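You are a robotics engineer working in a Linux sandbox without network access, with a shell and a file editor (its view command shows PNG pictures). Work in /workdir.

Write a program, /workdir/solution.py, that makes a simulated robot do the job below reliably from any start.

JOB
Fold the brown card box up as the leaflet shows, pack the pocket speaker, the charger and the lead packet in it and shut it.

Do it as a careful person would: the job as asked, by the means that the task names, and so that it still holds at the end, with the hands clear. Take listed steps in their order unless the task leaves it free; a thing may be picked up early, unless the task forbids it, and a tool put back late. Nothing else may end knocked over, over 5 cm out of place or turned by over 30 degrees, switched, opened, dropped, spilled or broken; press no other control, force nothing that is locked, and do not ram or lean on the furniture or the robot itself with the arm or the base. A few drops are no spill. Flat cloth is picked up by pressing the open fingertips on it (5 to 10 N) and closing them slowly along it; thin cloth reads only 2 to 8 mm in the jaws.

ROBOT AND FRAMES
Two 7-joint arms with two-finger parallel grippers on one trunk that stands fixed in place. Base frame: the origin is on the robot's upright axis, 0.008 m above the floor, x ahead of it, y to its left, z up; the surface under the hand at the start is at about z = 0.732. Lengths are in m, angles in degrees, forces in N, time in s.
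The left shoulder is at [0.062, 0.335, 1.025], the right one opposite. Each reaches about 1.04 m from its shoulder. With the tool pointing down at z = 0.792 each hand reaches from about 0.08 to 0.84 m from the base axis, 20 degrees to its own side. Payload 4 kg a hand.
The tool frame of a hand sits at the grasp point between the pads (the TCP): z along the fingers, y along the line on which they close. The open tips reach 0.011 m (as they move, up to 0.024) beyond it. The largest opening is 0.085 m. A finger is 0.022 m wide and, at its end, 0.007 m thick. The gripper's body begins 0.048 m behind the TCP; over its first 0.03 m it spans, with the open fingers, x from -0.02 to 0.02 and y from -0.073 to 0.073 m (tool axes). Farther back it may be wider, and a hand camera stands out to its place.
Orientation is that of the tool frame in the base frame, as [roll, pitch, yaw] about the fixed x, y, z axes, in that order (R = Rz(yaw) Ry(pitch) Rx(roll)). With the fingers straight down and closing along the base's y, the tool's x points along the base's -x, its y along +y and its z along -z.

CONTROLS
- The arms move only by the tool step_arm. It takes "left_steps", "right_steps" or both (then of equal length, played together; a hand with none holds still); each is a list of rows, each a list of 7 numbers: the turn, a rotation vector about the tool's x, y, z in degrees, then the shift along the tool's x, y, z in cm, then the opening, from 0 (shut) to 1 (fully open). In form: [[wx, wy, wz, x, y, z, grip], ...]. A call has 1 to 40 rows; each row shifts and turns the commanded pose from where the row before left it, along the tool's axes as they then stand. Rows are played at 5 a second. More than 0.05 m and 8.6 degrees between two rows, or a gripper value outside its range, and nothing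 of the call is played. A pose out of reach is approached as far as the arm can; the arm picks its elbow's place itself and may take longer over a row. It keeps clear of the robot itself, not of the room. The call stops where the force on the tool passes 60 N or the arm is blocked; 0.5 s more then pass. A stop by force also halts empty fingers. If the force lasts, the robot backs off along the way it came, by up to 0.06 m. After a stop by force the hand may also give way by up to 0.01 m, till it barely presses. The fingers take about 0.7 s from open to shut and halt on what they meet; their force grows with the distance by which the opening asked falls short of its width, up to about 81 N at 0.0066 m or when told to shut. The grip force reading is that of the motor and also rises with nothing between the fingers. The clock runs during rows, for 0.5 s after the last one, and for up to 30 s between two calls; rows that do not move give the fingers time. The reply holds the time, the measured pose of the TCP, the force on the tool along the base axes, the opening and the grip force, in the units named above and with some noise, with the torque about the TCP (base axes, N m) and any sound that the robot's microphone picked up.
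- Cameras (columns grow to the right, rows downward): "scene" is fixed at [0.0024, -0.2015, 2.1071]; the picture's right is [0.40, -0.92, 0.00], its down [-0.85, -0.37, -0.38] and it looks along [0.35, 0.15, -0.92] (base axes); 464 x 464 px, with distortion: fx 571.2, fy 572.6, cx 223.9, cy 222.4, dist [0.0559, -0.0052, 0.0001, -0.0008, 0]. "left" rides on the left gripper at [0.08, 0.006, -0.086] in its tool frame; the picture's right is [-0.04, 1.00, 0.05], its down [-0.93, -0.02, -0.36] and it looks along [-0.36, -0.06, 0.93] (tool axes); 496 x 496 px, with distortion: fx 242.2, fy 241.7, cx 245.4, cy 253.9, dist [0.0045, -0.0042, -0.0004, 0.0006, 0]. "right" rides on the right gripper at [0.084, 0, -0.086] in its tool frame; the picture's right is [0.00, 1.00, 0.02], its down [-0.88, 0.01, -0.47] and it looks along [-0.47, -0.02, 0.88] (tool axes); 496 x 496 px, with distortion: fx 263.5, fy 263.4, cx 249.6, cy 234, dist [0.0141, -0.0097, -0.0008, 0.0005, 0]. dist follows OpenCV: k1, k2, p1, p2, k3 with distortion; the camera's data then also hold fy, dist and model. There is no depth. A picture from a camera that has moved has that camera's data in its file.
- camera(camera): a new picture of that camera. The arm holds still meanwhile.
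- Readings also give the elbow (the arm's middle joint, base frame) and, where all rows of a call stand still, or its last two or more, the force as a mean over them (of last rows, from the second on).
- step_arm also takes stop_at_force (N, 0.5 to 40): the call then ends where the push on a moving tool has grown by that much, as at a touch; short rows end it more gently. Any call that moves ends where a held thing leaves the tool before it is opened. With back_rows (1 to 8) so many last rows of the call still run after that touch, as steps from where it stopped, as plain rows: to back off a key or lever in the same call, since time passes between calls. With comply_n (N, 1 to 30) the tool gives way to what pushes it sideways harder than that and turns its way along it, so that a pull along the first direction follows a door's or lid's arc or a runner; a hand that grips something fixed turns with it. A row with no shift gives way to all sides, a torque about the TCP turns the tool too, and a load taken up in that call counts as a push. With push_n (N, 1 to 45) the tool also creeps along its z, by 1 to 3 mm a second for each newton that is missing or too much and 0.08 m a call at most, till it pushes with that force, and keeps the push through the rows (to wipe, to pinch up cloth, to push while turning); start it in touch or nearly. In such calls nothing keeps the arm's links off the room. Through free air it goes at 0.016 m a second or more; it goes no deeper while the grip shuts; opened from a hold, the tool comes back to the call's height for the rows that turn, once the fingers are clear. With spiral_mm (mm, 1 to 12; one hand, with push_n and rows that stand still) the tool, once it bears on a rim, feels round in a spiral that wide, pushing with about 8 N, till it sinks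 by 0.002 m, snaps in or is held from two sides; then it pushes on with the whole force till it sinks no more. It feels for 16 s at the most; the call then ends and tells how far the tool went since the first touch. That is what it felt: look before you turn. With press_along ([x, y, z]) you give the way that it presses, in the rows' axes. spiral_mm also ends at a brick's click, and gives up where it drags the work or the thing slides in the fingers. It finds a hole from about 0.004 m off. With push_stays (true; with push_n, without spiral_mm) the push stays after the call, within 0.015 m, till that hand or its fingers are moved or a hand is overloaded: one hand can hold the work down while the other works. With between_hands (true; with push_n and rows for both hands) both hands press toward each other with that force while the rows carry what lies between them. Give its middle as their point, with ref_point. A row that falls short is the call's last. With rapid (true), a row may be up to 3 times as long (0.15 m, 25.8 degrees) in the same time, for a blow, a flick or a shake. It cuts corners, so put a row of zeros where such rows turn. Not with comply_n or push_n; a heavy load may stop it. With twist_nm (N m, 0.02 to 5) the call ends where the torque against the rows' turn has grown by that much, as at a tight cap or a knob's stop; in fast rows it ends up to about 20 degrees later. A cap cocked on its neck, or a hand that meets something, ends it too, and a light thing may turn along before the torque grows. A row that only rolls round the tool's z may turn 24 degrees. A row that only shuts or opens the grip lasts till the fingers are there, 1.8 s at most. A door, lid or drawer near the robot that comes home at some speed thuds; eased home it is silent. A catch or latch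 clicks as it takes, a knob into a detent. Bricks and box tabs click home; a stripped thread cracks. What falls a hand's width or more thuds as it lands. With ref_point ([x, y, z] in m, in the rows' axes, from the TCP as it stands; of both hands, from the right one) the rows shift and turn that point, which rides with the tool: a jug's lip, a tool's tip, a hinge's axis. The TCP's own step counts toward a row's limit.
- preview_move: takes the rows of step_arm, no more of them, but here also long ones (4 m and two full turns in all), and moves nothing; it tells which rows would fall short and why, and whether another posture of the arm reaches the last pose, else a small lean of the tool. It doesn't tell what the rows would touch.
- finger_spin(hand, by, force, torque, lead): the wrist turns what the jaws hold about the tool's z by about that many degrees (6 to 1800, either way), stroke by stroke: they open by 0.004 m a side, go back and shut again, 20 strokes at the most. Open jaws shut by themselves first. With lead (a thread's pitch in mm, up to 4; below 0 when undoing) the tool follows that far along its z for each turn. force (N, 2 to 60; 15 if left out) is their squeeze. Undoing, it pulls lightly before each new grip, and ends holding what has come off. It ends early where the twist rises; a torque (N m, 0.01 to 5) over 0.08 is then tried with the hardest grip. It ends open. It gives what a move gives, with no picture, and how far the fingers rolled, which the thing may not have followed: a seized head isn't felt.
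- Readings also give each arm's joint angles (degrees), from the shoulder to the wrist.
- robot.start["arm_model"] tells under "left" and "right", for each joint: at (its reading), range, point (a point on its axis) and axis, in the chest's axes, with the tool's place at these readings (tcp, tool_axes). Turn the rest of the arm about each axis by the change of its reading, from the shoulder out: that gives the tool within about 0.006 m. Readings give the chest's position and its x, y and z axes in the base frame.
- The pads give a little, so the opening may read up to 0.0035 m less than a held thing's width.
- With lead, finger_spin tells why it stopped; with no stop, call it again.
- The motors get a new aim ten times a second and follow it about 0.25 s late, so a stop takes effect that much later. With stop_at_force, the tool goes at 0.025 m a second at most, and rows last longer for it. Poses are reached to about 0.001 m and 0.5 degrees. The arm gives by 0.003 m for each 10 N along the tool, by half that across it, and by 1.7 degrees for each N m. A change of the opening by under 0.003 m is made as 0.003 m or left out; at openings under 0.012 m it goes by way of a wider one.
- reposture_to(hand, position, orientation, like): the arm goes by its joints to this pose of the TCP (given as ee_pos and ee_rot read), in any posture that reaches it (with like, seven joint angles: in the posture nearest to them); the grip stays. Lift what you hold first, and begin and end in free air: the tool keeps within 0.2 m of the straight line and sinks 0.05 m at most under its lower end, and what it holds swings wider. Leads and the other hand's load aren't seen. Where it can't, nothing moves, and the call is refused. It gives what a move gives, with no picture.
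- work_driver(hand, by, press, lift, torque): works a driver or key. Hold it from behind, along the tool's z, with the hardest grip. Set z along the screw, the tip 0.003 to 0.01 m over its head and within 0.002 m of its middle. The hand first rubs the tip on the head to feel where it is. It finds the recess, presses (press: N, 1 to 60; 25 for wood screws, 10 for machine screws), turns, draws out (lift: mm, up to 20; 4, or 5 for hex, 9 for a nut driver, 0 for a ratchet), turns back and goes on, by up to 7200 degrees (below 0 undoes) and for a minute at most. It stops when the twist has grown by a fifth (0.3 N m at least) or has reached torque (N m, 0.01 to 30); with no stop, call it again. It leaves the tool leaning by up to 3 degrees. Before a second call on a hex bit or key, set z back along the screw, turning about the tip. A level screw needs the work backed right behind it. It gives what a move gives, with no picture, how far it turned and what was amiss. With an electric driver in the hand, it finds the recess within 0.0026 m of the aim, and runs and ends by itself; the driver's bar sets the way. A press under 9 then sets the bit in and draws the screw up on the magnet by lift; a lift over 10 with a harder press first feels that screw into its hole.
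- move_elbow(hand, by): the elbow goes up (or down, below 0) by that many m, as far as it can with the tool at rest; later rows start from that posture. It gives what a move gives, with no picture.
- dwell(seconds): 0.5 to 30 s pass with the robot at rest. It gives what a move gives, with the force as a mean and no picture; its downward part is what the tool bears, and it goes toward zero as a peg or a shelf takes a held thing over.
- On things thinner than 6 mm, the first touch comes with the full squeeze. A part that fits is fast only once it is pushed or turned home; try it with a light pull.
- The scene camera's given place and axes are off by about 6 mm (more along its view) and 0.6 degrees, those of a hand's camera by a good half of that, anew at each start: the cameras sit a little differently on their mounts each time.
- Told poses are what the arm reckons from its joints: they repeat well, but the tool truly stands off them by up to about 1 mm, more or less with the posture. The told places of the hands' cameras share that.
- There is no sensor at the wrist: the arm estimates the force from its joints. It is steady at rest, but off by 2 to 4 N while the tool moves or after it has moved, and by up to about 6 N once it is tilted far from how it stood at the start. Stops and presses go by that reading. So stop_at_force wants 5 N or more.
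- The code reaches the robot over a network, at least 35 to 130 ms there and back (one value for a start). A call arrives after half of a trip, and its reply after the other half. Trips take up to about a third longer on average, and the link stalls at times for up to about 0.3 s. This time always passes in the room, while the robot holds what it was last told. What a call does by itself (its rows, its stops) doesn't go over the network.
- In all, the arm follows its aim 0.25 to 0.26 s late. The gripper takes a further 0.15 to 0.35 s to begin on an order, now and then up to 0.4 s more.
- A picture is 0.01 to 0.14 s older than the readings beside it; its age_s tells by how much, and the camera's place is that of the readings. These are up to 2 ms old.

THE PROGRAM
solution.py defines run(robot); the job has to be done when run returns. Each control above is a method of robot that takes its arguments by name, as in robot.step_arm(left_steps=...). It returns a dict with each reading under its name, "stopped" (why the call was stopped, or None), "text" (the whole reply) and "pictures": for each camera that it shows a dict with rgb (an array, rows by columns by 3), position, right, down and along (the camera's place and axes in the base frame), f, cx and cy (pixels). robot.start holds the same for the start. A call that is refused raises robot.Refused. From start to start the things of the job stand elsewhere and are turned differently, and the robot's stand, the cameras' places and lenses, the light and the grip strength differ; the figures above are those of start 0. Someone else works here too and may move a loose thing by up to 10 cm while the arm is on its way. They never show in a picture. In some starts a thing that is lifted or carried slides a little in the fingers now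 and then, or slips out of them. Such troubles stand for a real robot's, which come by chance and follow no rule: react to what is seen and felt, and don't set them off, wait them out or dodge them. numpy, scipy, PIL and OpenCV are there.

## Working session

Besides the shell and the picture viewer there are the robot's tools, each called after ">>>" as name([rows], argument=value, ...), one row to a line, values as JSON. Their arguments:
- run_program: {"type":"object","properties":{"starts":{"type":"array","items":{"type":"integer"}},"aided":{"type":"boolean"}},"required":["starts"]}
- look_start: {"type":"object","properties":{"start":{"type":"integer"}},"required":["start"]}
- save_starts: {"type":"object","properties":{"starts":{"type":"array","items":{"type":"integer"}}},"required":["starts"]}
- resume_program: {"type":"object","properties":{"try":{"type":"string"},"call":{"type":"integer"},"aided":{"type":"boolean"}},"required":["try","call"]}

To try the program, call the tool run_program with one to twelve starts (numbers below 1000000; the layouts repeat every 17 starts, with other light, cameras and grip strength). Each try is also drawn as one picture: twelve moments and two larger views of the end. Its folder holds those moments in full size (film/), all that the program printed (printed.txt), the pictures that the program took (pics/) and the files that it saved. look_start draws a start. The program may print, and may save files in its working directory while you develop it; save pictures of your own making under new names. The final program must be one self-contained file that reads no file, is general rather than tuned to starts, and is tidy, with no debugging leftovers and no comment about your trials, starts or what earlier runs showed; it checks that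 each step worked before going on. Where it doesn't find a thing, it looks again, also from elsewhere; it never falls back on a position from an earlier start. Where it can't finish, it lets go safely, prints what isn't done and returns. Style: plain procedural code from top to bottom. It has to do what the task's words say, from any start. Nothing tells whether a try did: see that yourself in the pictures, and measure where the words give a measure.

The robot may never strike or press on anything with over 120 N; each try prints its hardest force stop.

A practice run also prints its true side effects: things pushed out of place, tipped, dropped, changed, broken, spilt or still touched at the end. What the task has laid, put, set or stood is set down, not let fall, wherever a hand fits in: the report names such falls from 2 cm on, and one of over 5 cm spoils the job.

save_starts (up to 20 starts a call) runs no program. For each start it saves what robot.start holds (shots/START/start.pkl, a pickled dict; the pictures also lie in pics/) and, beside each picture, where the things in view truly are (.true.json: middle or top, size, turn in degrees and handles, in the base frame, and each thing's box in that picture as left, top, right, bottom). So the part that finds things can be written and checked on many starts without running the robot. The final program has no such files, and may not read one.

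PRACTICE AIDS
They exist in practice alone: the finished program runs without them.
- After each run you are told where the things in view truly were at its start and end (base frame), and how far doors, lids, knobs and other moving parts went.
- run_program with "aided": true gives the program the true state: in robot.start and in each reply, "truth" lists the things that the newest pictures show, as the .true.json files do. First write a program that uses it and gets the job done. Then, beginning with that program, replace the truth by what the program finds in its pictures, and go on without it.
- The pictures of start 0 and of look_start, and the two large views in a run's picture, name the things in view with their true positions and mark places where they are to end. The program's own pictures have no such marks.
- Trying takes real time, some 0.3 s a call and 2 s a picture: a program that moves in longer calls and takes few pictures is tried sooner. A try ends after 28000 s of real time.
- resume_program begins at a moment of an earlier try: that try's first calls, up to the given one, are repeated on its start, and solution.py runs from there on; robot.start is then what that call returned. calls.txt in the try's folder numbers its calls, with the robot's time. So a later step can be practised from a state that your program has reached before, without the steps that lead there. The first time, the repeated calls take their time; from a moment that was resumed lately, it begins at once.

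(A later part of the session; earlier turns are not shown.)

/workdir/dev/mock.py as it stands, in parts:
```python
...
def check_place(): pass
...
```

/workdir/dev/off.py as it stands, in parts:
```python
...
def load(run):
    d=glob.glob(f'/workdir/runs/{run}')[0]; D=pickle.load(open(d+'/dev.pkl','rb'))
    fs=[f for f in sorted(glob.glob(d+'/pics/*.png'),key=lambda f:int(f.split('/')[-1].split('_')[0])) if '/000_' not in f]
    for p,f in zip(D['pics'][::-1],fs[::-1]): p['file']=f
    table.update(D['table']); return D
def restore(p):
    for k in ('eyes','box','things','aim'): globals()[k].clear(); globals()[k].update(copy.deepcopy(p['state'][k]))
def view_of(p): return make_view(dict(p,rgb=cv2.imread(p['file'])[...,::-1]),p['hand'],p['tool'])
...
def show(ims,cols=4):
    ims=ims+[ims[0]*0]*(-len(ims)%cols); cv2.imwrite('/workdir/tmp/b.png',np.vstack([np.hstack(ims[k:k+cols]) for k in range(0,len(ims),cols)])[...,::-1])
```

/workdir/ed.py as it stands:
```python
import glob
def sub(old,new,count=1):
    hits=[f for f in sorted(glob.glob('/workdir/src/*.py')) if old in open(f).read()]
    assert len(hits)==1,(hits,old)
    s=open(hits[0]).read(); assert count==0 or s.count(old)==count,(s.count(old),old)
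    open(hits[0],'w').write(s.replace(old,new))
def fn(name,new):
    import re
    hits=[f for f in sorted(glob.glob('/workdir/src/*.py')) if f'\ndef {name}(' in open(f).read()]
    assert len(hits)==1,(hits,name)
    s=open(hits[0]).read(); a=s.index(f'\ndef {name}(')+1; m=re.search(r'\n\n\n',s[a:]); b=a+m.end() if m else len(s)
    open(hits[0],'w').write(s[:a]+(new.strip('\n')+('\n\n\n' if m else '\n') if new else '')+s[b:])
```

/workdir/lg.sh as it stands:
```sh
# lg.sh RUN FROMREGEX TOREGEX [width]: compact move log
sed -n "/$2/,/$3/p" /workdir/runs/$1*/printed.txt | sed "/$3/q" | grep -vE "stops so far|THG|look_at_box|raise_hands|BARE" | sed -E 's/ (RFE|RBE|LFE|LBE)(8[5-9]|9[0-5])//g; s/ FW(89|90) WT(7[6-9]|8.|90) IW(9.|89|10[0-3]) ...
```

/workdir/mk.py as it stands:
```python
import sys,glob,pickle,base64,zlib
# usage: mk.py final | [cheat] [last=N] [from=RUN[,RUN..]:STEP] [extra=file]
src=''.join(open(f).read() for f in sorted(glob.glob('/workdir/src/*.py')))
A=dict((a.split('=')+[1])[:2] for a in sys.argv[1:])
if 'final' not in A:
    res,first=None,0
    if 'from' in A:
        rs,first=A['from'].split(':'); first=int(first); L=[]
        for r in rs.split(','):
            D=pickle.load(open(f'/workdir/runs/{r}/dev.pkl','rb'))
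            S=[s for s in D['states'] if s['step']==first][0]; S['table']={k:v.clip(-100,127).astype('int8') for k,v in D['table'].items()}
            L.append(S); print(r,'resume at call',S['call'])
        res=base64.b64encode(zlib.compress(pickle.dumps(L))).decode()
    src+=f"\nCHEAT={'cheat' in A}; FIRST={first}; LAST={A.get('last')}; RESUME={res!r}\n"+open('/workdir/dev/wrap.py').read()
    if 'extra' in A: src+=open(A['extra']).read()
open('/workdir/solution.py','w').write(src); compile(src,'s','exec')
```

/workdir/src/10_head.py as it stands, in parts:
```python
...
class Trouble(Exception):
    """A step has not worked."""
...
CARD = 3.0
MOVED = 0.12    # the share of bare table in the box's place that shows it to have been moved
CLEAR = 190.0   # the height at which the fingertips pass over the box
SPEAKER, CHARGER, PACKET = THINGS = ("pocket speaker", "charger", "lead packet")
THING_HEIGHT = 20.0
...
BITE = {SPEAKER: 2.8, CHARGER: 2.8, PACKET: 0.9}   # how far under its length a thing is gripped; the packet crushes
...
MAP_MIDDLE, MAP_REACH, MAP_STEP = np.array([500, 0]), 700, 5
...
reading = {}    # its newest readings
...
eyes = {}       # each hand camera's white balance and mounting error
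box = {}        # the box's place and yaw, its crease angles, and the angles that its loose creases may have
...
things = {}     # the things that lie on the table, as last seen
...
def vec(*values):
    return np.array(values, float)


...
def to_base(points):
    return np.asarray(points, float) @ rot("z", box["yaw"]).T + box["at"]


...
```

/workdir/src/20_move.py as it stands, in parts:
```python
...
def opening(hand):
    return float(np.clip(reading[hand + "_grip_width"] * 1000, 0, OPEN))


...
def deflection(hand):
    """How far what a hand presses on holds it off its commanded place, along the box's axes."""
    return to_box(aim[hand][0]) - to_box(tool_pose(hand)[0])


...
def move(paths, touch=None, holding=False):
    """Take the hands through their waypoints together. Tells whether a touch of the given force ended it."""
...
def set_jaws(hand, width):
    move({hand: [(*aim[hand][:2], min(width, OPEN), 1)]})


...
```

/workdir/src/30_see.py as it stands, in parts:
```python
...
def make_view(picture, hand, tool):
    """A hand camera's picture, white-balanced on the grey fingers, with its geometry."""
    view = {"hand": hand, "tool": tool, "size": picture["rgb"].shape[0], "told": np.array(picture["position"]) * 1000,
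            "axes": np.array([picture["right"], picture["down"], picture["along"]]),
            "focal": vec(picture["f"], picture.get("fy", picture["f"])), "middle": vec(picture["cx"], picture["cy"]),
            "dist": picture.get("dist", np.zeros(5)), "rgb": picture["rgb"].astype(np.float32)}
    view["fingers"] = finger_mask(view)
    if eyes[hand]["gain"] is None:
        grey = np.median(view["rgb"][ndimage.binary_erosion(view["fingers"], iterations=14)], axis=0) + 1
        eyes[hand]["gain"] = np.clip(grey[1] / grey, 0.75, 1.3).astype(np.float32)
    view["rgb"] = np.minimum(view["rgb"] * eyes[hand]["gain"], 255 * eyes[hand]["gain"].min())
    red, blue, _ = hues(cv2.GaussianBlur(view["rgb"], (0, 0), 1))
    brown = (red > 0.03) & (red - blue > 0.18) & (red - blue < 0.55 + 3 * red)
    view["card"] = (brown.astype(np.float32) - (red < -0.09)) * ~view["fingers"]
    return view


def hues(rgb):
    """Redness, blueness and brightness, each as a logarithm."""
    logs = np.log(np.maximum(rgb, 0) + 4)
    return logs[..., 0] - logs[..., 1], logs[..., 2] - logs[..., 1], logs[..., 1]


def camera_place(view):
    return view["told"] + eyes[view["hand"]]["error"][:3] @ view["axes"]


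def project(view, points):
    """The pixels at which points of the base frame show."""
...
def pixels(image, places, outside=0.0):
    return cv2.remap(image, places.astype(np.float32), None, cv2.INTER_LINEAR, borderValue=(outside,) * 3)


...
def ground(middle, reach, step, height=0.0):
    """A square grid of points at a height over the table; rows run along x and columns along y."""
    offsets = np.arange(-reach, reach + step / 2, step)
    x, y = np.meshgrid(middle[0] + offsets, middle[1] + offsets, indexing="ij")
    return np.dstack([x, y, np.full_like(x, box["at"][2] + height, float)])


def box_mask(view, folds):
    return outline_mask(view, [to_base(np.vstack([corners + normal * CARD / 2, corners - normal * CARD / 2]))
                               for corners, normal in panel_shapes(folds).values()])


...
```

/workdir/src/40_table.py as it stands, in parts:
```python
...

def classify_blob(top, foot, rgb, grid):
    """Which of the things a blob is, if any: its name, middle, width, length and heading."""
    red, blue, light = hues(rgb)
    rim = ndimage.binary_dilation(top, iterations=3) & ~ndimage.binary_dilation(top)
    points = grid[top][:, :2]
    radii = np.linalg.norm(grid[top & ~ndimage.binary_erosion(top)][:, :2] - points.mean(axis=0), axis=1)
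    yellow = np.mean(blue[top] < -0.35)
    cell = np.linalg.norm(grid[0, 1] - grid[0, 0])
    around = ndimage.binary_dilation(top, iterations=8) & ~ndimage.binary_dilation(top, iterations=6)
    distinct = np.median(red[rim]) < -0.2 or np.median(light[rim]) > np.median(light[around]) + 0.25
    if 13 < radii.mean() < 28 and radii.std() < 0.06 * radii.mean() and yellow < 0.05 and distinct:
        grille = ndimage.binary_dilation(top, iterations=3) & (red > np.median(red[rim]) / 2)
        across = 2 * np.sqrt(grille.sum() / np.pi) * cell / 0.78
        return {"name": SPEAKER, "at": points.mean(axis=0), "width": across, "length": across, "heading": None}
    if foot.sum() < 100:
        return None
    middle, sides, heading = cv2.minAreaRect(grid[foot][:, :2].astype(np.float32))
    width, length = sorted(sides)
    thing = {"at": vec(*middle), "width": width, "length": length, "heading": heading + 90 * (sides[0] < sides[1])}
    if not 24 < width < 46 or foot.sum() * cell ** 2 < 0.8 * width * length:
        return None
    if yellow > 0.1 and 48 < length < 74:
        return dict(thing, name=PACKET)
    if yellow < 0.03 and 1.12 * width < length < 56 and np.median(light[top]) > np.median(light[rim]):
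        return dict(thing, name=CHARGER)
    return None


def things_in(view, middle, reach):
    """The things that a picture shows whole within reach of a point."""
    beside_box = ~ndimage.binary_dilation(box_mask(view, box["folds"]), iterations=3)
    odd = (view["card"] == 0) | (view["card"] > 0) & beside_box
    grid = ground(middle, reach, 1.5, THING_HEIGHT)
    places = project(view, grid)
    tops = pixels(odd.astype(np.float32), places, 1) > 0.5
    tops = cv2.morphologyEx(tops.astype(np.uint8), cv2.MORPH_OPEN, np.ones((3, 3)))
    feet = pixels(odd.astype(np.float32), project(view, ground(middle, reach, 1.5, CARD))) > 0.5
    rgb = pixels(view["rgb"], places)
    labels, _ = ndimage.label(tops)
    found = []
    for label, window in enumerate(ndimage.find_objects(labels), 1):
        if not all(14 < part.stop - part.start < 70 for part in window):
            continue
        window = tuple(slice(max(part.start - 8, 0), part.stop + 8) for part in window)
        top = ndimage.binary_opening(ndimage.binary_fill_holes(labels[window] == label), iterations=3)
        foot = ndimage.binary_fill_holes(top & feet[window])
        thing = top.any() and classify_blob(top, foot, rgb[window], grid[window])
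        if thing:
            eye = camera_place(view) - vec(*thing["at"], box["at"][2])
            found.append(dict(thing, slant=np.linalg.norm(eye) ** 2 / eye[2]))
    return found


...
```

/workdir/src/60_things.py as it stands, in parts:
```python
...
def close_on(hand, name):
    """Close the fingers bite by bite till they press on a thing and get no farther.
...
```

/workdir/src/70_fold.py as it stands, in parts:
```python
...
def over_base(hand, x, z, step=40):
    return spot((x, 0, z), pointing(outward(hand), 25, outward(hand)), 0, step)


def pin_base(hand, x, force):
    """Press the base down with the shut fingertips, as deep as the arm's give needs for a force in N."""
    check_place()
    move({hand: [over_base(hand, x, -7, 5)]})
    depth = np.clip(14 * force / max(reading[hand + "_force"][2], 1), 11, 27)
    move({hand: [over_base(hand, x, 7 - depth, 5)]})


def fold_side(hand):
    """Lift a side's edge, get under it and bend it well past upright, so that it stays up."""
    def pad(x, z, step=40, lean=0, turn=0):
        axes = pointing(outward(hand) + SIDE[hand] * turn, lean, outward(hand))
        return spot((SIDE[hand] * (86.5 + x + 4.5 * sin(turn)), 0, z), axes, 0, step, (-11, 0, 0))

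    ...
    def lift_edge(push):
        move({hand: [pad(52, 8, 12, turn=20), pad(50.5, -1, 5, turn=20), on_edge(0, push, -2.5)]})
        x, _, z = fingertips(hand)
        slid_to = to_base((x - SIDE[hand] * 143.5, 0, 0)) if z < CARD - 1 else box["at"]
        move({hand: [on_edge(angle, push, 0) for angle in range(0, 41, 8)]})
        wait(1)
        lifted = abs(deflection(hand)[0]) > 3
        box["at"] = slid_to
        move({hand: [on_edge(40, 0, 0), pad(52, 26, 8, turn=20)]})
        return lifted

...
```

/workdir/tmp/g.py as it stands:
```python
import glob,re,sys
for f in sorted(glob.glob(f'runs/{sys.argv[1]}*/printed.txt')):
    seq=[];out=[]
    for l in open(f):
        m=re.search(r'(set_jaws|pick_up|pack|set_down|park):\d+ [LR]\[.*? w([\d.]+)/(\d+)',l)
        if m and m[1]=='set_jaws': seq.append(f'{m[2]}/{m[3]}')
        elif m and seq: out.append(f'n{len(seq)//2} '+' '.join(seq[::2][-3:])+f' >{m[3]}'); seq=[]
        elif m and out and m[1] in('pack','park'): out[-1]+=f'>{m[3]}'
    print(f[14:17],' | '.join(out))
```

```bash
cd /workdir && python3 tmp/g.py 066 | cut -c1-260; grep -n set_jaws runs/066_start70/printed.txt | sed -n 9,22p | sed 's/.* w/w/;s/ |.*//' | tr '\n' ' '; echo; for s in 71 73 75 78; do grep -n set_jaws runs/066_start$s/printed.txt | tail -47 | head -16 | sed 's/.* w/w/;s/ |.*//' | tr '\n' ' '; echo; done; sed -n 70,76p runs/066_start70/calls.txt | cut -c1-300
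```

```text
68/ n4 45.1/0 43.9/16 43.9/15 >16>16 | n5 58.3/0 55.9/4 55.9/16 >16>15 | n4 45.1/0 43.9/16 43.9/15 >17>16
70/ n4 46.5/0 44.7/5 44.7/20 >20>20 | n23 66.5/0 66.5/0 66.5/0 >0 | n23 66.5/0 66.5/0 66.5/0 >0
71/ n21 62.4/0 61.7/1 61.7/4 >4>4 | n5 58.3/0 55.7/2 55.7/17 >17>16 | n3 46.1/0 43.2/0 42.7/15 >15>15 | n23 64.3/0 63.1/0 62.4/0 >0 | n23 66.5/0 66.5/0 66.5/0 >0
72/ n9 56.8/1 56.5/4 56.8/2 >2>2 | n3 51.2/0 48.0/0 48.0/18 >18>18 | n8 50.8/0 50.0/22 50.5/18 >18>13 | n3 50.5/0 48.5/0 48.0/21 >21>21 | n10 56.8/0 56.5/4 56.8/2 >2>2
73/ n3 48.4/0 45.9/2 45.9/16 >16>16 | n5 56.3/0 54.3/4 54.3/16 >16>16 | n5 56.3/0 54.3/4 54.3/16 >17>16 | n3 48.4/0 46.5/3 46.5/16 >16>16 | n23 58.5/0 58.5/0 58.5/0 >0 | n23 60.5/0 60.5/0 60.5/0 >0
75/ n7 64.8/0 63.9/0 63.9/3 >3>3 | n3 52.4/0 51.5/17 51.5/17 >18>17 | n6 58.3/0 56.7/5 56.7/17 >16>16 | n3 52.4/0 49.9/1 49.9/17 >18>17 | n23 70.1/0 70.1/0 70.1/0 >0 | n23 70.1/0 70.1/0 70.1/0 >0
76/ n8 64.0/0 62.7/0 62.7/2 >2>2
78/ n5 50.5/1 48.7/4 48.7/17 >18>18 | n4 45.9/0 44.0/4 44.0/18 >18>17 | n5 50.5/0 48.7/4 48.7/18 >18>18 | n4 45.3/0 44.0/18 44.0/17 >17>18 | n23 68.5/0 68.5/0 68.5/0 >0 | n23 68.5/0 68.5/0 68.5/0 >0
79/ n6 54.7/0 52.4/0 51.9/17 >17>17 | n3 48.4/0 45.2/0 45.2/17 >17>18 | n7 58.4/0 57.5/1 57.5/2 >1>2
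80/ n4 44.5/0 43.1/18 43.1/17 >18>18 | n6 50.3/0 49.2/17 49.2/17 >17>17 | n6 50.0/0 49.2/19 49.2/17 >18>18 | n4 44.5/1 43.1/17 43.1/18 >18>18 | n8 64.0/0 62.9/0 62.9/2 >2>2
81/ n4 46.4/0 44.8/4 44.8/16 >18>18 | n6 52.4/0 51.6/16 51.6/17 >17>17 | n6 52.4/0 51.6/17 51.6/17 >16>17 | n3 48.4/0 45.2/0 44.8/17 >17>17 | n8 63.2/0 62.4/0 62.4/3 >3>3
82/ n5 50.5/0 48.4/1 48.4/20 >20>20 | n3 51.9/0 48.7/0 48.4/18 >19>18
w44.7/20 w69.3/0 w73.2/0 w68.5/0 w72.5/0 w67.3/0 w71.2/0 w66.5/0 w70.5/0 w66.5/0 w70.5/0 w66.5/0 w70.5/0 w66.5/0 
w68.4/0 w72.5/0 w67.2/0 w71.3/0 w66.5/0 w70.3/0 w66.5/0 w70.3/0 w66.5/0 w70.3/0 w66.5/0 w70.3/0 w66.5/0 w70.3/0 w66.5/0 w70.3/0 
w64.4/0 w68.3/0 w63.3/0 w67.2/0 w62.4/0 w66.4/0 w61.3/0 w65.2/0 w60.5/0 w64.4/0 w60.5/0 w64.4/0 w60.5/0 w64.4/0 w60.5/0 w64.4/0 
w70.1/0 w74.1/0 w70.1/0 w74.1/0 w70.1/0 w74.1/0 w70.1/0 w74.1/0 w70.1/0 w74.1/0 w70.1/0 w74.1/0 w70.1/0 w74.1/0 w70.1/0 w74.1/0 
w68.5/0 w73.2/0 w68.5/0 w73.2/0 w68.5/0 w73.2/0 w68.5/0 w73.2/0 w68.5/0 w73.2/0 w68.5/0 w73.2/0 w68.5/0 w73.2/0 w68.5/0 w73.2/0 
70 96.8 s step_arm
71 97.9 s step_arm
72 99.0 s step_arm
73 100.2 s step_arm
74 101.3 s step_arm
75 102.3 s step_arm
76 103.4 s step_arm
```

```bash
cd /workdir && cat > tmp/g2.py <<'E'
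import glob,re,sys,numpy as np,collections
R=[]
for f in sorted(glob.glob('runs/06[456]*/printed.txt')):
    seq=[]
    for l in list(open(f))+['']:
        m=re.search(r'set_jaws:\d+ ([LR])\[.*? w([\d.]+)/(\d+)',l)
        if m: seq.append((float(m[2]),int(m[3]),m[1]))
        elif seq:
            w=[s[0] for s in seq]
            if len(w)>=5:
                bite=2.8 if w[0]-w[2]>1.6 else 0.9
                for i in range(0,len(w)-2,2):
                    if seq[i][1]==0 and seq[i+2][1]==0:
                        R.append((f[14:16],seq[0][2],bite,w[i],w[i+1],w[i+2]))
            seq=[]
R=sorted(set(R))
A=np.array([r[2:] for r in R])
print('open: got-asked',collections.Counter(np.round(A[:,2]-A[:,1]-4,1)).most_common())
for b in (0.9,2.8):
    B=A[A[:,0]==b]; print(b,'close got-asked',sorted(collections.Counter(np.round(B[:,3]-(B[:,1]-b),1).tolist()).items()))
    print('   net',sorted(collections.Counter(np.round(B[:,1]-B[:,3],1).tolist()).items()))
for s in ('70','71','72','75','78','80'):
    print(s,sorted(set(x for r in R if r[0]==s for x in r[3:])))
E
python3 tmp/g2.py | sed 's/np.float64//g'
```

```text
open: got-asked [((0.0), 85), ((0.1), 43), ((-0.1), 17), ((-0.2), 8), ((0.7), 3), ((0.2), 3), ((0.5), 2), ((-0.5), 1), ((0.6), 1), ((0.3), 1), ((-0.3), 1)]
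0.9 close got-asked [(-0.5, 3), (-0.4, 8), (-0.3, 12), (-0.2, 8), (-0.1, 4), (0.0, 4), (0.1, 13), (0.2, 11), (0.3, 3), (0.4, 1), (0.9, 8)]
   net [(0.0, 8), (0.5, 1), (0.6, 3), (0.7, 11), (0.8, 13), (0.9, 4), (1.0, 4), (1.1, 8), (1.2, 12), (1.3, 8), (1.4, 3)]
2.8 close got-asked [(-0.5, 5), (-0.4, 11), (-0.3, 9), (-0.2, 4), (-0.1, 7), (-0.0, 16), (0.1, 6), (0.2, 4), (0.5, 1), (0.6, 3), (0.7, 10), (0.8, 13), (0.9, 1)]
   net [(1.9, 1), (2.0, 13), (2.1, 10), (2.2, 3), (2.3, 1), (2.6, 4), (2.7, 6), (2.8, 16), (2.9, 7), (3.0, 4), (3.1, 9), (3.2, 11), (3.3, 5)]
70 [46.5, 48.5, 51.2, 52.5, 55.3, 66.5, 67.3, 68.5, 69.3, 70.5, 71.2, 72.5, 73.2]
71 [43.2, 46.1, 49.2, 49.9, 53.3, 58.3, 61.2, 62.4, 63.1, 64.3, 65.3, 66.5, 67.2, 68.4, 69.1, 70.3, 71.3, 72.5]
72 [48.0, 48.5, 50.5, 50.8, 51.2, 53.2, 54.0, 54.5, 55.3, 56.0, 56.8, 57.3, 57.5, 58.0, 58.5, 58.7, 59.2, 59.5, 60.0, 60.5, 60.7, 61.2, 61.5, 62.0, 62.5, 62.8, 63.3, 63.5, 64.0, 64.5, 64.8, 65.3, 65.5, 66.0, 66.5, 66.8, 67.3, 67.5, 68.0]
75 [52.4, 55.2, 58.3, 59.2, 60.5, 63.2, 63.9, 64.5, 64.8, 66.0, 66.3, 66.7, 67.3, 67.9, 68.5, 68.8, 70.1, 70.4, 70.7, 71.9, 72.5, 72.8, 74.1, 74.7]
78 [45.3, 45.9, 48.0, 48.4, 50.5, 50.8, 52.1, 52.4, 53.3, 54.2, 54.9, 56.4, 57.3, 59.2, 60.5, 63.2, 68.5, 73.2]
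80 [44.5, 47.1, 50.0, 50.3, 51.1, 52.1, 52.4, 54.3, 54.7, 55.3, 56.0, 56.4, 58.0, 58.3, 58.7, 59.3, 60.0, 60.4, 61.9, 62.3, 62.9, 64.0, 64.4, 64.8, 65.9, 66.9, 68.0, 68.8, 69.9, 70.9, 72.0, 72.8, 73.9]
```

```bash
cd /workdir && PYTHONPATH=. python3 - <<'E'
from ed import *
fn('close_on','''def close_on(hand, name):
    """Close the fingers bite by bite till they press on a thing and get no farther.

    The jaws make no change under 3 mm, so each bite goes by way of a wider opening. They also go by
    whole millimetres, so a bite that comes to nothing in free air is made larger.
    """
    set_jaws(hand, things[name]["length"] + 7)
    bite = BITE[name]
    for _ in range(int(30 / BITE[name])):
        before = opening(hand)
        set_jaws(hand, before + 4)
        set_jaws(hand, before - bite)
        stalled = opening(hand) > before - BITE[name] / 4
        if stalled and reading[hand + "_grasp_force"] > 1.4:
            return
        bite = bite + 0.3 if stalled else BITE[name]
    raise Trouble(f"the {name} is not between the fingers")
''')
E
cat > tmp/y3.py <<'E'
exec(open('/workdir/dev/off.py').read())
ims=[]
_cb=classify_blob
for run,target,idx in (('066_start76',(669,-266),-12),('066_start82',(445,230),-20)):
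    D=load(run); n=0
    for i,p in list(enumerate(D['pics']))[::-1]:
        restore(p)
        v=view_of(p); px=project(v,vec(*target,box['at'][2]+20))
        if not (30<px[0]<466 and 30<px[1]<400): continue
        h=p['tool'][0][2]-box['at'][2]
        F=[t for t in things_in(v,vec(*target),80) if t['name']==SPEAKER and np.linalg.norm(t['at']-target)<20]
        print(run[-2:],i,p['hand'][0],round(h),px.round(),bool(F),end=' ; ')
        if not F and n<4 and (h<250 or n<2):
            r=int(15000/(h+80)); c=cv2.getRectSubPix(v['rgb'].clip(0,255).astype(np.uint8),(2*r,2*r),tuple(px)); k=v['card']
            m=cv2.getRectSubPix(np.dstack([(k>0)*200,(k<0)*200,(k==0)*255]).astype(np.uint8),(2*r,2*r),tuple(px))
            ims+=[cv2.resize(c,(200,200)),cv2.resize(m,(200,200))]; n+=1; print('*',end='')
        if i<len(D['pics'])-40 and run[-2:]=='76': break
    ims+=[ims[0]*0]*(-len(ims)%8); print()
show(ims,8)
E
python3 tmp/y3.py
```

```text
76 199 r 65 [248. 272.] False ; *76 198 r 161 [256. 214.] True ; 76 197 r 331 [435.  88.] True ; 76 195 r 330 [298. 103.] False ; *76 193 r 66 [247. 274.] False ; *76 192 r 160 [255. 217.] True ; 76 189 r 330 [356. 175.] True ; 76 187 r 331 [433.  87.] False ; 76 185 r 330 [298. 103.] False ; 76 183 r 66 [246. 273.] False ; *76 182 r 160 [256. 214.] True ; 76 181 r 330 [435.  88.] True ; 76 179 r 330 [299. 104.] False ; 76 177 r 65 [248. 275.] False ; 76 176 r 162 [256. 212.] True ; 76 175 r 331 [431.  90.] True ; 76 173 r 330 [299. 103.] False ; 76 171 r 65 [248. 274.] False ; 76 170 r 160 [257. 214.] True ; 76 169 r 331 [434.  89.] True ; 76 167 r 330 [298. 103.] False ; 76 165 r 66 [248. 273.] False ; 76 164 r 161 [255. 218.] True ; 76 161 r 330 [356. 173.] True ; 76 159 r 330 [432.  87.] False ; 
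82 72 l 331 [257. 234.] False ; *82 70 l 330 [227.  93.] False ; *82 68 l 330 [182. 297.] False ; 82 66 l 330 [191. 126.] False ; 82 64 l 330 [154. 321.] False ; 82 62 l 331 [280.  45.] False ; 82 60 l 330 [219. 266.] False ; 82 54 l 330 [256. 234.] False ; 82 52 l 331 [228.  90.] False ; 82 50 l 331 [181. 297.] False ; 82 48 l 330 [191. 125.] False ; 82 46 l 330 [153. 321.] False ; 82 44 l 331 [281.  44.] False ; 82 42 l 331 [219. 267.] False ; 82 36 l 330 [257. 234.] False ; 82 34 l 331 [226.  92.] False ; 82 32 l 330 [182. 297.] False ; 82 30 l 331 [191. 125.] False ; 82 28 l 330 [153. 321.] False ; 82 26 l 330 [279.  43.] False ; 82 24 l 330 [219. 266.] False ; 82 21 l 120 [114. 338.] False ; *82 18 l 119 [233. 243.] False ; *82 12 l 331 [279.  42.] False ; 82 10 l 331 [218. 267.] False ; 82 2 l 331 [225.  94.] False ; 82 0 l 330 [180. 300.] False ; 
```

View /workdir/tmp/b.png

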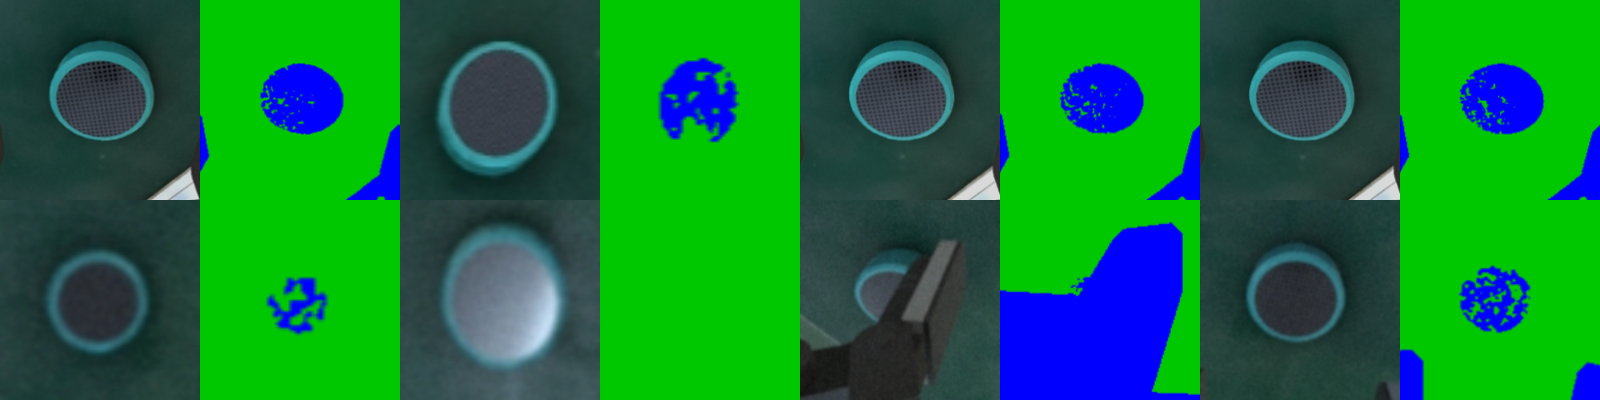

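```bash
cd /workdir && cat tmp/reg.py; cat > tmp/y4.py <<'E'
exec(open('/workdir/dev/off.py').read())
from multiprocessing import Pool
def one(d):
    run=d.split('/')[-1]; D=load(run); S={}
    for i,p in enumerate(D['pics']):
        T=p.get('truth') or {}
        if not any(n in T for n in THINGS): continue
        restore(p)
        if eyes[p['hand']]['gain'] is None or i<6: continue
        v=view_of(p)
        for n in THINGS:
            if n not in T: continue
            c=np.array(T[n]['centre'])*1000
            if c[2]-box['at'][2]>11: continue
            g=ground(c,45,1.5,20); pl=project(v,g)
            if pl.min()<0 or pl.max()>495 or pixels(v['fingers'].astype(np.float32),pl).max()>0: continue
            r=np.linalg.norm(g[...,:2]-c[:2],axis=2); H=np.dstack(hues(pixels(v['rgb'],pl))); R=T[n]['size'][0]*500
            if n==SPEAKER:
                for k,m in (('gr',r<0.6*R),('rim',(r>0.85*R)&(r<0.95*R)),('tab',(r>40)&(r<45))): S.setdefault((p['hand'][0],k),[]).append(np.median(H[m],axis=0))
            else: S.setdefault((p['hand'][0],n[:3]),[]).append(np.median(H[r<12],axis=0))
        m=ndimage.binary_erosion(box_mask(v,box['folds'])&~v['fingers'],iterations=5)
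        if m.sum()>3000 and i<30: S.setdefault((p['hand'][0],'card'),[]).append(np.median(np.dstack(hues(v['rgb']))[m],axis=0))
    out=''
    for h in 'lr':
        if (h,'gr') in S or (h,'cha') in S: out+=run[-2:]+h+' '+' '.join(f"{k}[{np.median(S[h,k],axis=0)[0]*100:.0f},{np.median(S[h,k],axis=0)[1]*100:.0f}]" for k in ('gr','rim','tab','cha','card') if (h,k) in S)+' | '
    return out
if __name__=='__main__':
    for o in Pool(8).map(one,sorted(glob.glob('/workdir/runs/05[26]_*')+glob.glob('/workdir/runs/066_*'))): print(o)
E
nproc; time python3 tmp/y4.py
```

```text
exec(open('dev/off.py').read())
from multiprocessing import Pool
from collections import Counter
cv2.setNumThreads(1)
def job(run):
    D=load(run); C=Counter(); bad=[]; S0=D['states'][1]
    for p in D['pics']:
        if not p['tag'].startswith(('overview','hover','look_at','survey')) or p['step']>10: continue
        restore(p)
        if p['step']==0: restore(dict(state=S0))
        v=view_of(p); hov=p['tag'].startswith('hover')
        for t in things_in(v,*((p['tool'][0],170) if hov else (MAP_MIDDLE,600))):
            T=p['truth'].get(t['name']); ok=T and np.linalg.norm(t['at']-np.array(T['centre'][:2])*1000)<15
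            C[t['name'][:3],bool(ok)]+=1
            if not ok: bad.append((run[:3]+run[9:],p['call'],t['name'][:3],*t['at'].round(),round(t['width']),round(t['length'])))
    return C,bad
runs=[r.split('/')[-1] for pre in sys.argv[1:] for r in sorted(glob.glob(f'runs/{pre}*'))]
with Pool(4) as P: R=P.map(job,runs)
print(sorted(sum((c for c,_ in R),Counter()).items())); print(*[' '.join(map(str,b)) for _,B in R for b in B[:4]],sep='; ')
2
34l gr[-1,5] rim[-86,5] tab[-52,3] card[16,-31] | 
36l gr[-11,2] rim[-37,1] tab[-26,2] cha[-1,0] card[16,-20] | 36r gr[-4,7] rim[-79,3] tab[-54,4] card[15,-18] | 
37l gr[-2,10] rim[-77,6] tab[-49,-21] cha[2,-4] card[20,-27] | 37r cha[-1,-4] card[15,-26] | 
38l gr[-17,-2] rim[-31,-4] tab[-18,-5] cha[2,-2] card[18,-23] | 38r gr[-1,3] rim[-59,-4] tab[-46,-11] card[16,-24] | 
40l gr[-4,8] rim[-67,6] tab[-43,3] cha[-4,-2] card[15,-26] | 40r cha[-2,-2] card[16,-23] | 
43l gr[-2,11] rim[-82,6] tab[-75,-30] cha[-5,2] card[16,-28] | 43r cha[-0,0] card[16,-32] | 
46l gr[-2,3] rim[-67,0] tab[-33,2] cha[0,-1] card[14,-24] | 
47l gr[-0,4] rim[-65,1] tab[-45,0] cha[0,-0] card[15,-21] | 
49l gr[-10,-5] rim[-33,-9] tab[-27,-17] cha[-4,-2] card[15,-34] | 49r gr[-1,5] rim[-57,-4] tab[-38,-21] cha[-0,0] card[16,-24] | 
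50l gr[-1,5] rim[-58,3] tab[-36,-3] cha[0,-2] card[14,-24] | 50r gr[-1,4] rim[-47,3] tab[-37,-1] cha[9,-14] card[16,-27] | 
52l gr[-4,7] rim[-67,-1] tab[-43,-12] cha[9,-12] card[15,-21] | 52r gr[-3,3] rim[-53,-0] tab[-34,-8] cha[2,-2] card[20,-24] | 
56l gr[-2,6] rim[-81,2] tab[-64,-36] cha[0,-2] card[20,-23] | 56r gr[-3,6] rim[-49,-3] tab[-47,-22] cha[-1,-0] card[15,-19] | 
58l cha[-3,0] card[15,-28] | 58r cha[-0,0] card[15,-20] | 
59l cha[0,0] card[18,-23] | 59r cha[0,0] card[16,-24] | 
61l gr[-5,9] rim[-69,4] tab[-59,-15] cha[-3,-1] card[11,-24] | 61r gr[10,-14] rim[8,-13] tab[5,-15] cha[-3,-2] card[10,-27] | 
62l gr[-5,3] rim[-37,0] tab[-40,-16] card[12,-21] | 62r gr[-6,3] rim[-40,-5] tab[-39,-15] card[12,-23] | 
65l gr[-2,7] rim[-67,-1] tab[-59,-21] cha[1,-1] card[17,-24] | 65r gr[9,-9] rim[-14,-8] tab[-36,-17] cha[0,-2] card[18,-33] | 
68l gr[-1,10] rim[-77,6] tab[-71,-24] card[16,-30] | 
70l cha[-0,0] card[12,-26] | 70r gr[-4,5] rim[-76,0] tab[-48,-16] card[14,-30] | 
71l gr[-1,11] rim[-66,10] tab[-45,-6] cha[1,1] card[18,-24] | 71r gr[-2,6] rim[-43,1] tab[-32,-7] cha[0,-0] card[18,-22] | 
72l gr[1,-15] rim[-8,-14] tab[-8,-16] cha[-4,2] card[13,-27] | 72r gr[-5,6] rim[-68,0] tab[-75,-17] cha[-3,-1] card[15,-26] | 
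73l gr[-3,7] rim[-72,-3] tab[-59,-25] cha[-1,-2] card[15,-28] | 73r gr[-4,5] rim[-54,-8] tab[-49,-21] cha[0,0] card[17,-25] | 
75l cha[-2,-1] card[16,-28] | 75r cha[-2,-1] card[12,-24] | 
76l cha[-6,4] card[12,-21] | 76r cha[-6,0] card[13,-18] | 
78l gr[-0,5] rim[-56,-1] tab[-49,-14] cha[1,-2] card[16,-23] | 78r gr[17,-18] rim[16,-20] tab[3,-9] cha[0,-0] card[16,-22] | 
79l gr[-3,7] rim[-56,6] tab[-42,-10] cha[-1,0] card[13,-24] | 79r gr[-6,9] rim[-42,5] tab[-36,-4] cha[-6,5] card[13,-21] | 
80l gr[-2,6] rim[-70,-2] tab[-32,-2] cha[1,-1] card[16,-23] | 80r gr[-4,3] rim[-52,-3] tab[-29,-4] cha[-3,-3] card[14,-26] | 
81l gr[1,8] rim[-79,6] tab[-56,5] cha[2,-1] card[18,-29] | 81r gr[-4,6] rim[-60,7] tab[-48,5] cha[-1,-1] card[13,-28] | 
82l gr[-10,12] rim[-58,8] tab[-53,-6] cha[-6,4] card[11,-24] | 82r cha[2,1] card[19,-26] | 
real	0m25.419s
user	0m45.918s
sys	0m3.524s
```

```bash
cd /workdir && cat > tmp/reg.py <<'E'
exec(open('dev/off.py').read())
from multiprocessing import Pool
from collections import Counter
import os
cv2.setNumThreads(1)
CAST=float(os.environ.get('CAST',0))
def job(run):
    D=load(run); C=Counter(); bad=[]; S0=D['states'][1]; miss=[]; E=[]
    for p in D['pics'][:125]:
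        if not p['tag'].startswith(('overview','hover','look_at','survey')) or p['step']>10: continue
        restore(p)
        if p['step']==0: restore(dict(state=S0))
        if eyes[p['hand']]['gain'] is not None: eyes[p['hand']]['gain']=eyes[p['hand']]['gain']*np.float32([1+CAST,1,1-CAST])
        v=view_of(p); hov=p['tag'].startswith('hover'); got=set()
        for t in things_in(v,*((p['tool'][0],170) if hov else (MAP_MIDDLE,600))):
            T=p['truth'].get(t['name']); ok=T and np.linalg.norm(t['at']-np.array(T['centre'][:2])*1000)<15
            if ok and t['name'] in got: continue
            C[t['name'][:3],bool(ok)]+=1
            if ok:
                got.add(t['name'])
                if hov and p['tool'][0][2]-box['at'][2]<80 and np.linalg.norm(t['at']-p['tool'][0][:2])<20: E.append((np.linalg.norm(t['at']-np.array(T['centre'][:2])*1000),t['length']-max(T['size'][:2])*1000))
            else: bad.append((run[:3]+run[9:],p['call'],t['name'][:3],*t['at'].round(),round(t['width']),round(t['length'])))
        for n in THINGS:
            T=p['truth'].get(n)
            if hov and T and n not in got and np.linalg.norm(np.array(T['centre'][:2])*1000-p['tool'][0][:2])<20: miss.append(f"{run[9:]}:{p['call']}{n[:3]}")
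    return C,bad,miss,E
runs=[r.split('/')[-1] for pre in sys.argv[1:] for r in sorted(glob.glob(f'runs/{pre}*'))]
with Pool(2) as P: R=P.map(job,runs)
print(sorted(sum((r[0] for r in R),Counter()).items())); print(*[' '.join(map(str,b)) for r in R for b in r[1][:2]][:24],sep='; '); print('miss',sum(len(r[2]) for r in R),[m for r in R for m in r[2][:2]][:30])
E=np.array([e for r in R for e in r[3]]); print('pos',np.percentile(E[:,0],[50,95,100]),'len',np.percentile(E[:,1],[0,5,50,95,100]))
E
time python3 tmp/reg.py 052 056 066
PYTHONPATH=. python3 - <<'E'
from ed import *
sub('''    view["card"] = (brown.astype(np.float32) - (red < -0.09)) * ~view["fingers"]
''','''    view["card"] = (brown.astype(np.float32) - (red < GREENS[0])) * ~view["fingers"]
    view["red"] = red
''')
sub('''CLEAR = 190.0''','''GREENS = (-0.09, -0.15, -0.22)  # rednesses under which a pixel counts as table: in glare, and with a colour cast
CLEAR = 190.0''')
fn('classify_blob','''def classify_blob(top, foot, rgb, grid):
    """Which of the things a blob is, if any: its name, middle, width, length and heading."""
    def band(inner, outer):
        return (distance > inner) & (distance <= outer)

    def step(values, first, second):
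        return np.median(values[first]) - np.median(values[second])

    red, blue, light = hues(rgb)
    distance = ndimage.distance_transform_edt(~top) - ndimage.distance_transform_edt(top)
    inside, rim, around = band(-5, -2), band(1, 3), band(6, 8)
    points = grid[top][:, :2]
    radii = np.linalg.norm(grid[band(-1.1, 0)][:, :2] - points.mean(axis=0), axis=1)
    yellow = np.mean(blue[top] < -0.35)
    cell = np.linalg.norm(grid[0, 1] - grid[0, 0])
    distinct = step(red, inside, rim) > 0.2 or step(light, rim, around) > 0.25
    if 13 < radii.mean() < 28 and radii.std() < 0.06 * radii.mean() and yellow < 0.05 and distinct:
        grille = (distance <= 3) & (red > np.median(red[rim]) + step(red, inside, rim) / 2)
        across = 2 * np.sqrt(grille.sum() / np.pi) * cell / 0.78
        return {"name": SPEAKER, "at": points.mean(axis=0), "width": across, "length": across, "heading": None}
    if foot.sum() < 100:
        return None
    middle, sides, heading = cv2.minAreaRect(grid[foot][:, :2].astype(np.float32))
    width, length = sorted(sides)
    thing = {"at": vec(*middle), "width": width, "length": length, "heading": heading + 90 * (sides[0] < sides[1])}
    if not 24 < width < 46 or foot.sum() * cell ** 2 < 0.8 * width * length:
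        return None
    if yellow > 0.1 and 48 < length < 74:
        return dict(thing, name=PACKET)
    if yellow < 0.03 and 1.12 * width < length < 56 and step(light, inside, rim) > max(0.2 - step(red, inside, rim), 0):
        return dict(thing, name=CHARGER)
    return None
''')
fn('things_in','''def things_in(view, middle, reach):
    """The things that a picture shows whole within reach of a point."""
    own_card = (view["card"] > 0) & ndimage.binary_dilation(box_mask(view, box["folds"]), iterations=3)
    grid = ground(middle, reach, 1.5, THING_HEIGHT)
    places, under = project(view, grid), project(view, ground(middle, reach, 1.5, CARD))
    rgb = pixels(view["rgb"], places)
    found = []
    for green in GREENS:
        odd = ((view["red"] >= green) & ~own_card | view["fingers"]).astype(np.float32)
        tops = cv2.morphologyEx((pixels(odd, places, 1) > 0.5).astype(np.uint8), cv2.MORPH_OPEN, np.ones((3, 3)))
        feet = pixels(odd, under) > 0.5
        labels, _ = ndimage.label(tops)
        for label, window in enumerate(ndimage.find_objects(labels), 1):
            if not all(14 < part.stop - part.start < 70 for part in window):
                continue
            window = tuple(slice(max(part.start - 8, 0), part.stop + 8) for part in window)
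            top = ndimage.binary_opening(ndimage.binary_fill_holes(labels[window] == label), iterations=3)
            foot = ndimage.binary_fill_holes(top & feet[window])
            thing = top.any() and classify_blob(top, foot, rgb[window], grid[window])
            if thing and all(np.linalg.norm(thing["at"] - other["at"]) > 25 for other in found):
                eye = camera_place(view) - vec(*thing["at"], box["at"][2])
                found.append(dict(thing, slant=np.linalg.norm(eye) ** 2 / eye[2]))
    return found
''')
E
time python3 tmp/reg.py 052 056 066
```

```text
[(('cha', False), 2), (('cha', True), 680), (('lea', True), 434), (('poc', True), 643)]
06673 309 cha 522.0 396.0 26 30; 06681 264 cha 639.0 553.0 26 33
miss 8 ['76:242poc', '76:254poc']
pos [1.99 4.18 5.67] len [-3.   -2.3  -0.3   3.47  5.46]
[(('cha', False), 3), (('cha', True), 685), (('lea', True), 434), (('poc', True), 738)]
06673 8 cha 363.0 575.0 24 53; 06673 309 cha 522.0 396.0 26 30; 06681 264 cha 639.0 553.0 26 33
miss 0 []
pos [1.97 4.13 5.67] len [-3.   -2.26 -0.21  4.06  5.71]
real	1m8.517s
user	1m59.206s
sys	0m14.314s

real	1m27.147s
user	2m36.064s
sys	0m15.086s
```

```bash
cd /workdir && cat tmp/l.py | head -20; python3 tmp/l.py 066 | cut -c1-330; ./lg.sh 066_start68 'step 3' 'trying again' 190 | tail -22
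```

```text
import glob,re,sys
for pre in sys.argv[1:]:
  for f in sorted(glob.glob(f'runs/{pre}*/printed.txt')):
    L=[l for l in open(f) if 'lift_edge:' in l]; s=f[5:8]+f[14:16]
    for a,b in zip(L[::3],L[1::3]):
        h=re.search(r' ([LR])\[',a)[1]; F=re.search(r'F\[(\S+) \S+ (\S+)\]',a); z=re.search(r' [LR]\[\S+ \S+ (\S+)\]',a)[1]; m=re.search(h+r'S(\d+)',b)
        s+=f" | {h} z{z} F{F[1].strip('-')},{F[2]} d{re.search(r'err.-?([^ ]+)',a)[1]} >{m[1] if m else 0}"
    print(s)
06668 | R z1 F14,10 d2.7 >0 | R z1 F19,11 d2.7 >30 | L z3 F2,5 d6.9 >0 | L z3 F3,7 d7.1 >0 | L z3 F2,7 d7.1 >0 | L z3 F4,6 d6.5 >0 | L z3 F3,8 d6.5 >0 | L z3 F3,7 d7.5 >0 | L z3 F3,5 d6.1 >0 | L z3 F3,7 d7.1 >0 | L z3 F3,9 d7.1 >0
06670
06671 | R z1 F19,9 d0.4 >35 | L z1 F23,1 d0.3 >40
06672 | R z0 F16,4 d0.5 >37 | L z0 F18,7 d1.1 >38
06673 | R z1 F16,7 d0.1 >35 | L z-0 F21,4 d0.5 >38
06675 | R z1 F22,9 d0.3 >33 | L z1 F24,0 d3.0 >42
06676 | R z1 F17,9 d0.6 >37 | L z-0 F18,4 d0.1 >38
06678 | R z1 F16,8 d0.6 >34 | L z1 F24,3 d2.5 >41
06679 | R z-0 F19,11 d0.6 >34 | L z1 F24,3 d0.6 >40
06680 | R z0 F20,5 d0.5 >35 | L z1 F20,5 d0.8 >37
06681 | R z1 F18,8 d0.2 >32 | L z1 F22,3 d2.8 >41
06682
== step 3 fold_side ('left',) call 83 t=158
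LOC 86 [0.97] 426 262 260 err[0.6 -0.3 0.6 -0.5] t0 RS82/80 0.1s
87 162 fold:1121 R[0 0 15] e[0 0 0] F[-2 1 1] w0.0/43 L[-150 0 8] e[-1 0 0] F[0 1 0] w0.0/33 | RS80 RFE-1 RBE-1 err[0.6 -0.3 0.6 -0.5]
90 164 pin:1089 R[-3 1 8] e[3 -1 -15] F[1 -1 18] w0.0/44 | RS80 RFE-1 RBE-1 err[-2.7 1.2 0.6 -0.5]
91 165 pin:1091 R[-7 2 8] e[7 -2 -27] F[6 -2 34] w0.0/44 | RS80 RFE-1 RBE-1 err[-6.0 2.7 0.6 -0.5]
92 169 lift:1110 L[-130 4 3] e[0 0 -4] F[-2 1 5] w0.0/44 R[-7 2 8] e[7 -2 -27] F[5 -2 34] w0.0/44 | RS80 RFE-1 RBE-1 err[-6.9 2.5 0.6 -0.5]
93 175 lift:1113 L[-123 3 26] e[-1 1 0] F[0 1 -1] w0.0/33 R[-8 2 8] e[7 -2 -27] F[5 -2 34] w0.0/43 | RS80 RFE-1 RBE-1 err[-6.9 2.5 0.6 -0.5]
95 180 lift:1117 L[-150 3 26] e[0 1 0] F[0 1 -1] w0.0/33 R[-8 3 8] e[7 -2 -27] F[5 -2 34] w0.0/44 | RS80 RFE-1 RBE-1 err[-7.1 3.5 0.6 -0.5]
96 184 lift:1110 L[-128 3 3] e[1 1 -4] F[-3 2 7] w0.0/44 R[-8 3 8] e[7 -2 -27] F[4 -2 34] w0.0/44 | RS80 RFE-1 RBE-1 err[-7.1 3.5 0.6 -0.5]
97 190 lift:1113 L[-121 1 26] e[0 2 -1] F[-1 1 -1] w0.0/32 R[-8 3 8] e[7 -3 -27] F[4 -2 34] w0.0/44 | RS80 RFE-1 RBE-1 err[-7.1 3.5 0.6 -0.5]
99 195 lift:1117 L[-151 1 27] e[1 2 -1] F[0 2 0] w0.0/32 R[-8 3 8] e[8 -3 -27] F[4 -2 34] w0.0/44 | RS80 RFE-1 RBE-1 err[-7.1 3.5 0.6 -0.5]
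100 200 lift:1110 L[-126 2 3] e[2 2 -4] F[-2 1 7] w0.0/43 R[-8 3 8] e[8 -3 -27] F[3 -2 33] w0.0/44 | RS80 RFE-1 RBE-1 err[-7.1 3.5 0.6 -0.5]
101 205 lift:1113 L[-120 1 24] e[2 3 0] F[0 1 -1] w0.0/33 R[-9 3 8] e[8 -3 -27] F[3 -2 33] w0.0/44 | RS80 RFE-1 RBE-1 err[-8.1 3.4 0.6 -0.5]
103 210 lift:1117 L[-152 1 26] e[1 3 0] F[0 1 0] w0.0/32 R[-9 3 8] e[8 -3 -27] F[3 -2 33] w0.0/44 | RS80 RFE-1 RBE-1 err[-8.1 3.4 0.6 -0.5]
the left side's edge does not come up; trying again
```

```bash
cd /workdir && cat > tmp/p.py <<'E'
import glob,re,sys,numpy as np
for f in sorted(glob.glob(f'runs/{sys.argv[1]}*/printed.txt')):
    L=[l for l in open(f) if l.startswith('. ')]; s=f.split('/')[1][9:]
    I=[i for i,l in enumerate(L) if 'pin_base:' in l][::2]
    g=lambda l,k: np.array(re.search(k+r'\[(.*?)\]',l)[1].split(),float)
    for i in I[:4]:
        d=g(L[i+1],'err')-g(L[i-1],'err')
        s+=' | e%.0f,%.0f>%.0f,%.0f F%.0f,%.0f,%.0f d%.0f,%.0f'%(*g(L[i],' e')[:2],*g(L[i+1],' e')[:2],*g(L[i+1],' F'),*d[:2])
    print(s.replace('-0,','0,'))
E
python3 tmp/p.py 066
```

```text
68 | e0,0>0,0 F-2,-4,38 d0,0 | e3,-1>7,-2 F6,-2,34 d-7,3 | e4,-2>7,-3 F7,0,32 d-6,2 | e3,-2>6,-4 F6,-2,30 d-6,3
70
71 | e0,0>0,0 F1,-4,39 d0,0 | e0,0>0,0 F14,-9,38 d0,0 | e1,1>1,0 F1,0,28 d0,0 | e-1,0>-1,0 F8,-7,28 d0,0
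72 | e1,0>1,0 F-7,-8,38 d0,0 | e0,-0>0,-0 F6,-11,36 d0,0 | e0,1>0,0 F-3,-8,29 d0,0 | e0,1>0,1 F5,-8,27 d0,0
73 | e0,-0>0,-0 F-8,-5,37 d0,0 | e-1,0>-1,0 F8,-9,36 d0,0 | e0,1>0,1 F-5,-2,29 d0,0 | e0,0>0,0 F7,-6,29 d0,0
75 | e0,1>0,1 F-1,-5,38 d0,0 | e1,-1>3,-2 F11,-7,33 d-3,1 | e0,-0>0,-0 F-1,-3,30 d0,0 | e1,-0>1,-1 F10,-6,28 d-1,-0
76 | e0,0>1,0 F-7,-11,36 d0,0 | e-1,1>-1,1 F7,-13,36 d0,0 | e0,0>0,0 F-6,-7,28 d0,0 | e0,-1>0,-1 F6,-7,28 d0,0
78 | e0,-0>0,-0 F-4,-6,36 d0,0 | e0,-0>0,-1 F10,-8,34 d-2,1 | e0,1>0,1 F-4,-7,30 d0,0 | e1,-0>1,-0 F5,-5,27 d-1,1
79 | e0,-1>0,-1 F-3,-4,36 d0,0 | e0,-0>0,-0 F16,-9,38 d-1,-0 | e0,0>0,0 F-2,-5,28 d0,1 | e0,1>0,1 F9,-5,28 d0,0
80 | e0,-0>0,-0 F-4,-5,38 d0,0 | e0,-0>0,-0 F11,-9,38 d0,1 | e0,0>0,-0 F-3,-5,29 d0,0 | e0,0>0,-0 F8,-8,28 d0,0
81 | e0,0>0,0 F-3,-10,36 d0,0 | e2,-1>3,-2 F9,-6,36 d-4,2 | e0,0>0,0 F0,-7,30 d0,0 | e2,-1>2,-2 F8,-6,30 d-2,1
82
```

```bash
cd /workdir && PYTHONPATH=. python3 - <<'E'
from ed import *
fn('pin_base','''def pin_base(hand, x, force):
    """Press the base down with the shut fingertips, as deep as the arm's give needs for a force in N.

    On a slippery table the box goes along with the fingertips as the arm gives sideways.
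    """
    check_place()
    move({hand: [over_base(hand, x, -7, 5)]})
    depth = np.clip(14 * force / max(reading[hand + "_force"][2], 1), 11, 27)
    move({hand: [over_base(hand, x, 7 - depth, 5)]})
    box["at"] = to_base(-deflection(hand) * (1, 1, 0))
''')
sub('[pad(52, 8, 12, turn=20), pad(50.5, -1, 5, turn=20), on_edge','[pad(55, 8, 12, turn=20), pad(53.5, -1, 5, turn=20), on_edge')
sub('''    if yellow < 0.03 and 1.12 * width < length < 56 and step(light, inside, rim) > max(0.2 - step(red, inside, rim), 0):
''','''    brighter = step(light, inside, rim) > max(0.2 - step(red, inside, rim), 0)
    if yellow < 0.03 and max(1.12 * width, 37) < length < 56 and brighter:
''')
sub('if not 24 < width < 46','if not 26 < width < 46')
E
time python3 tmp/reg.py 056 066; CAST=-0.05 python3 tmp/reg.py 056 066;  CAST=0.05 python3 tmp/reg.py 056 066
```

```text
[(('cha', True), 504), (('lea', True), 299), (('poc', True), 547)]

miss 0 []
pos [1.97 4.34 5.67] len [-3.   -2.31 -0.34  4.11  5.71]
[(('cha', False), 1), (('cha', True), 517), (('lea', True), 301), (('poc', True), 547)]
06673 8 cha 363.0 575.0 27 54
miss 0 []
pos [1.9  4.19 5.57] len [-5.91 -3.34 -0.85  3.94  5.83]
[(('cha', False), 3), (('cha', True), 430), (('lea', True), 297), (('poc', True), 544)]
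06678 311 cha 489.0 210.0 31 37; 06678 314 cha 489.0 209.0 30 37
miss 1 ['75:55cha']
pos [1.97 4.45 5.59] len [-2.28 -1.47  0.07  4.14  6.25]
real	1m2.584s
user	1m48.633s
sys	0m10.358s
```

```bash
cd /workdir && python3 mk.py && python3 -c "import ast;ast.parse(open('solution.py').read())"
```

```text
(no output)
```

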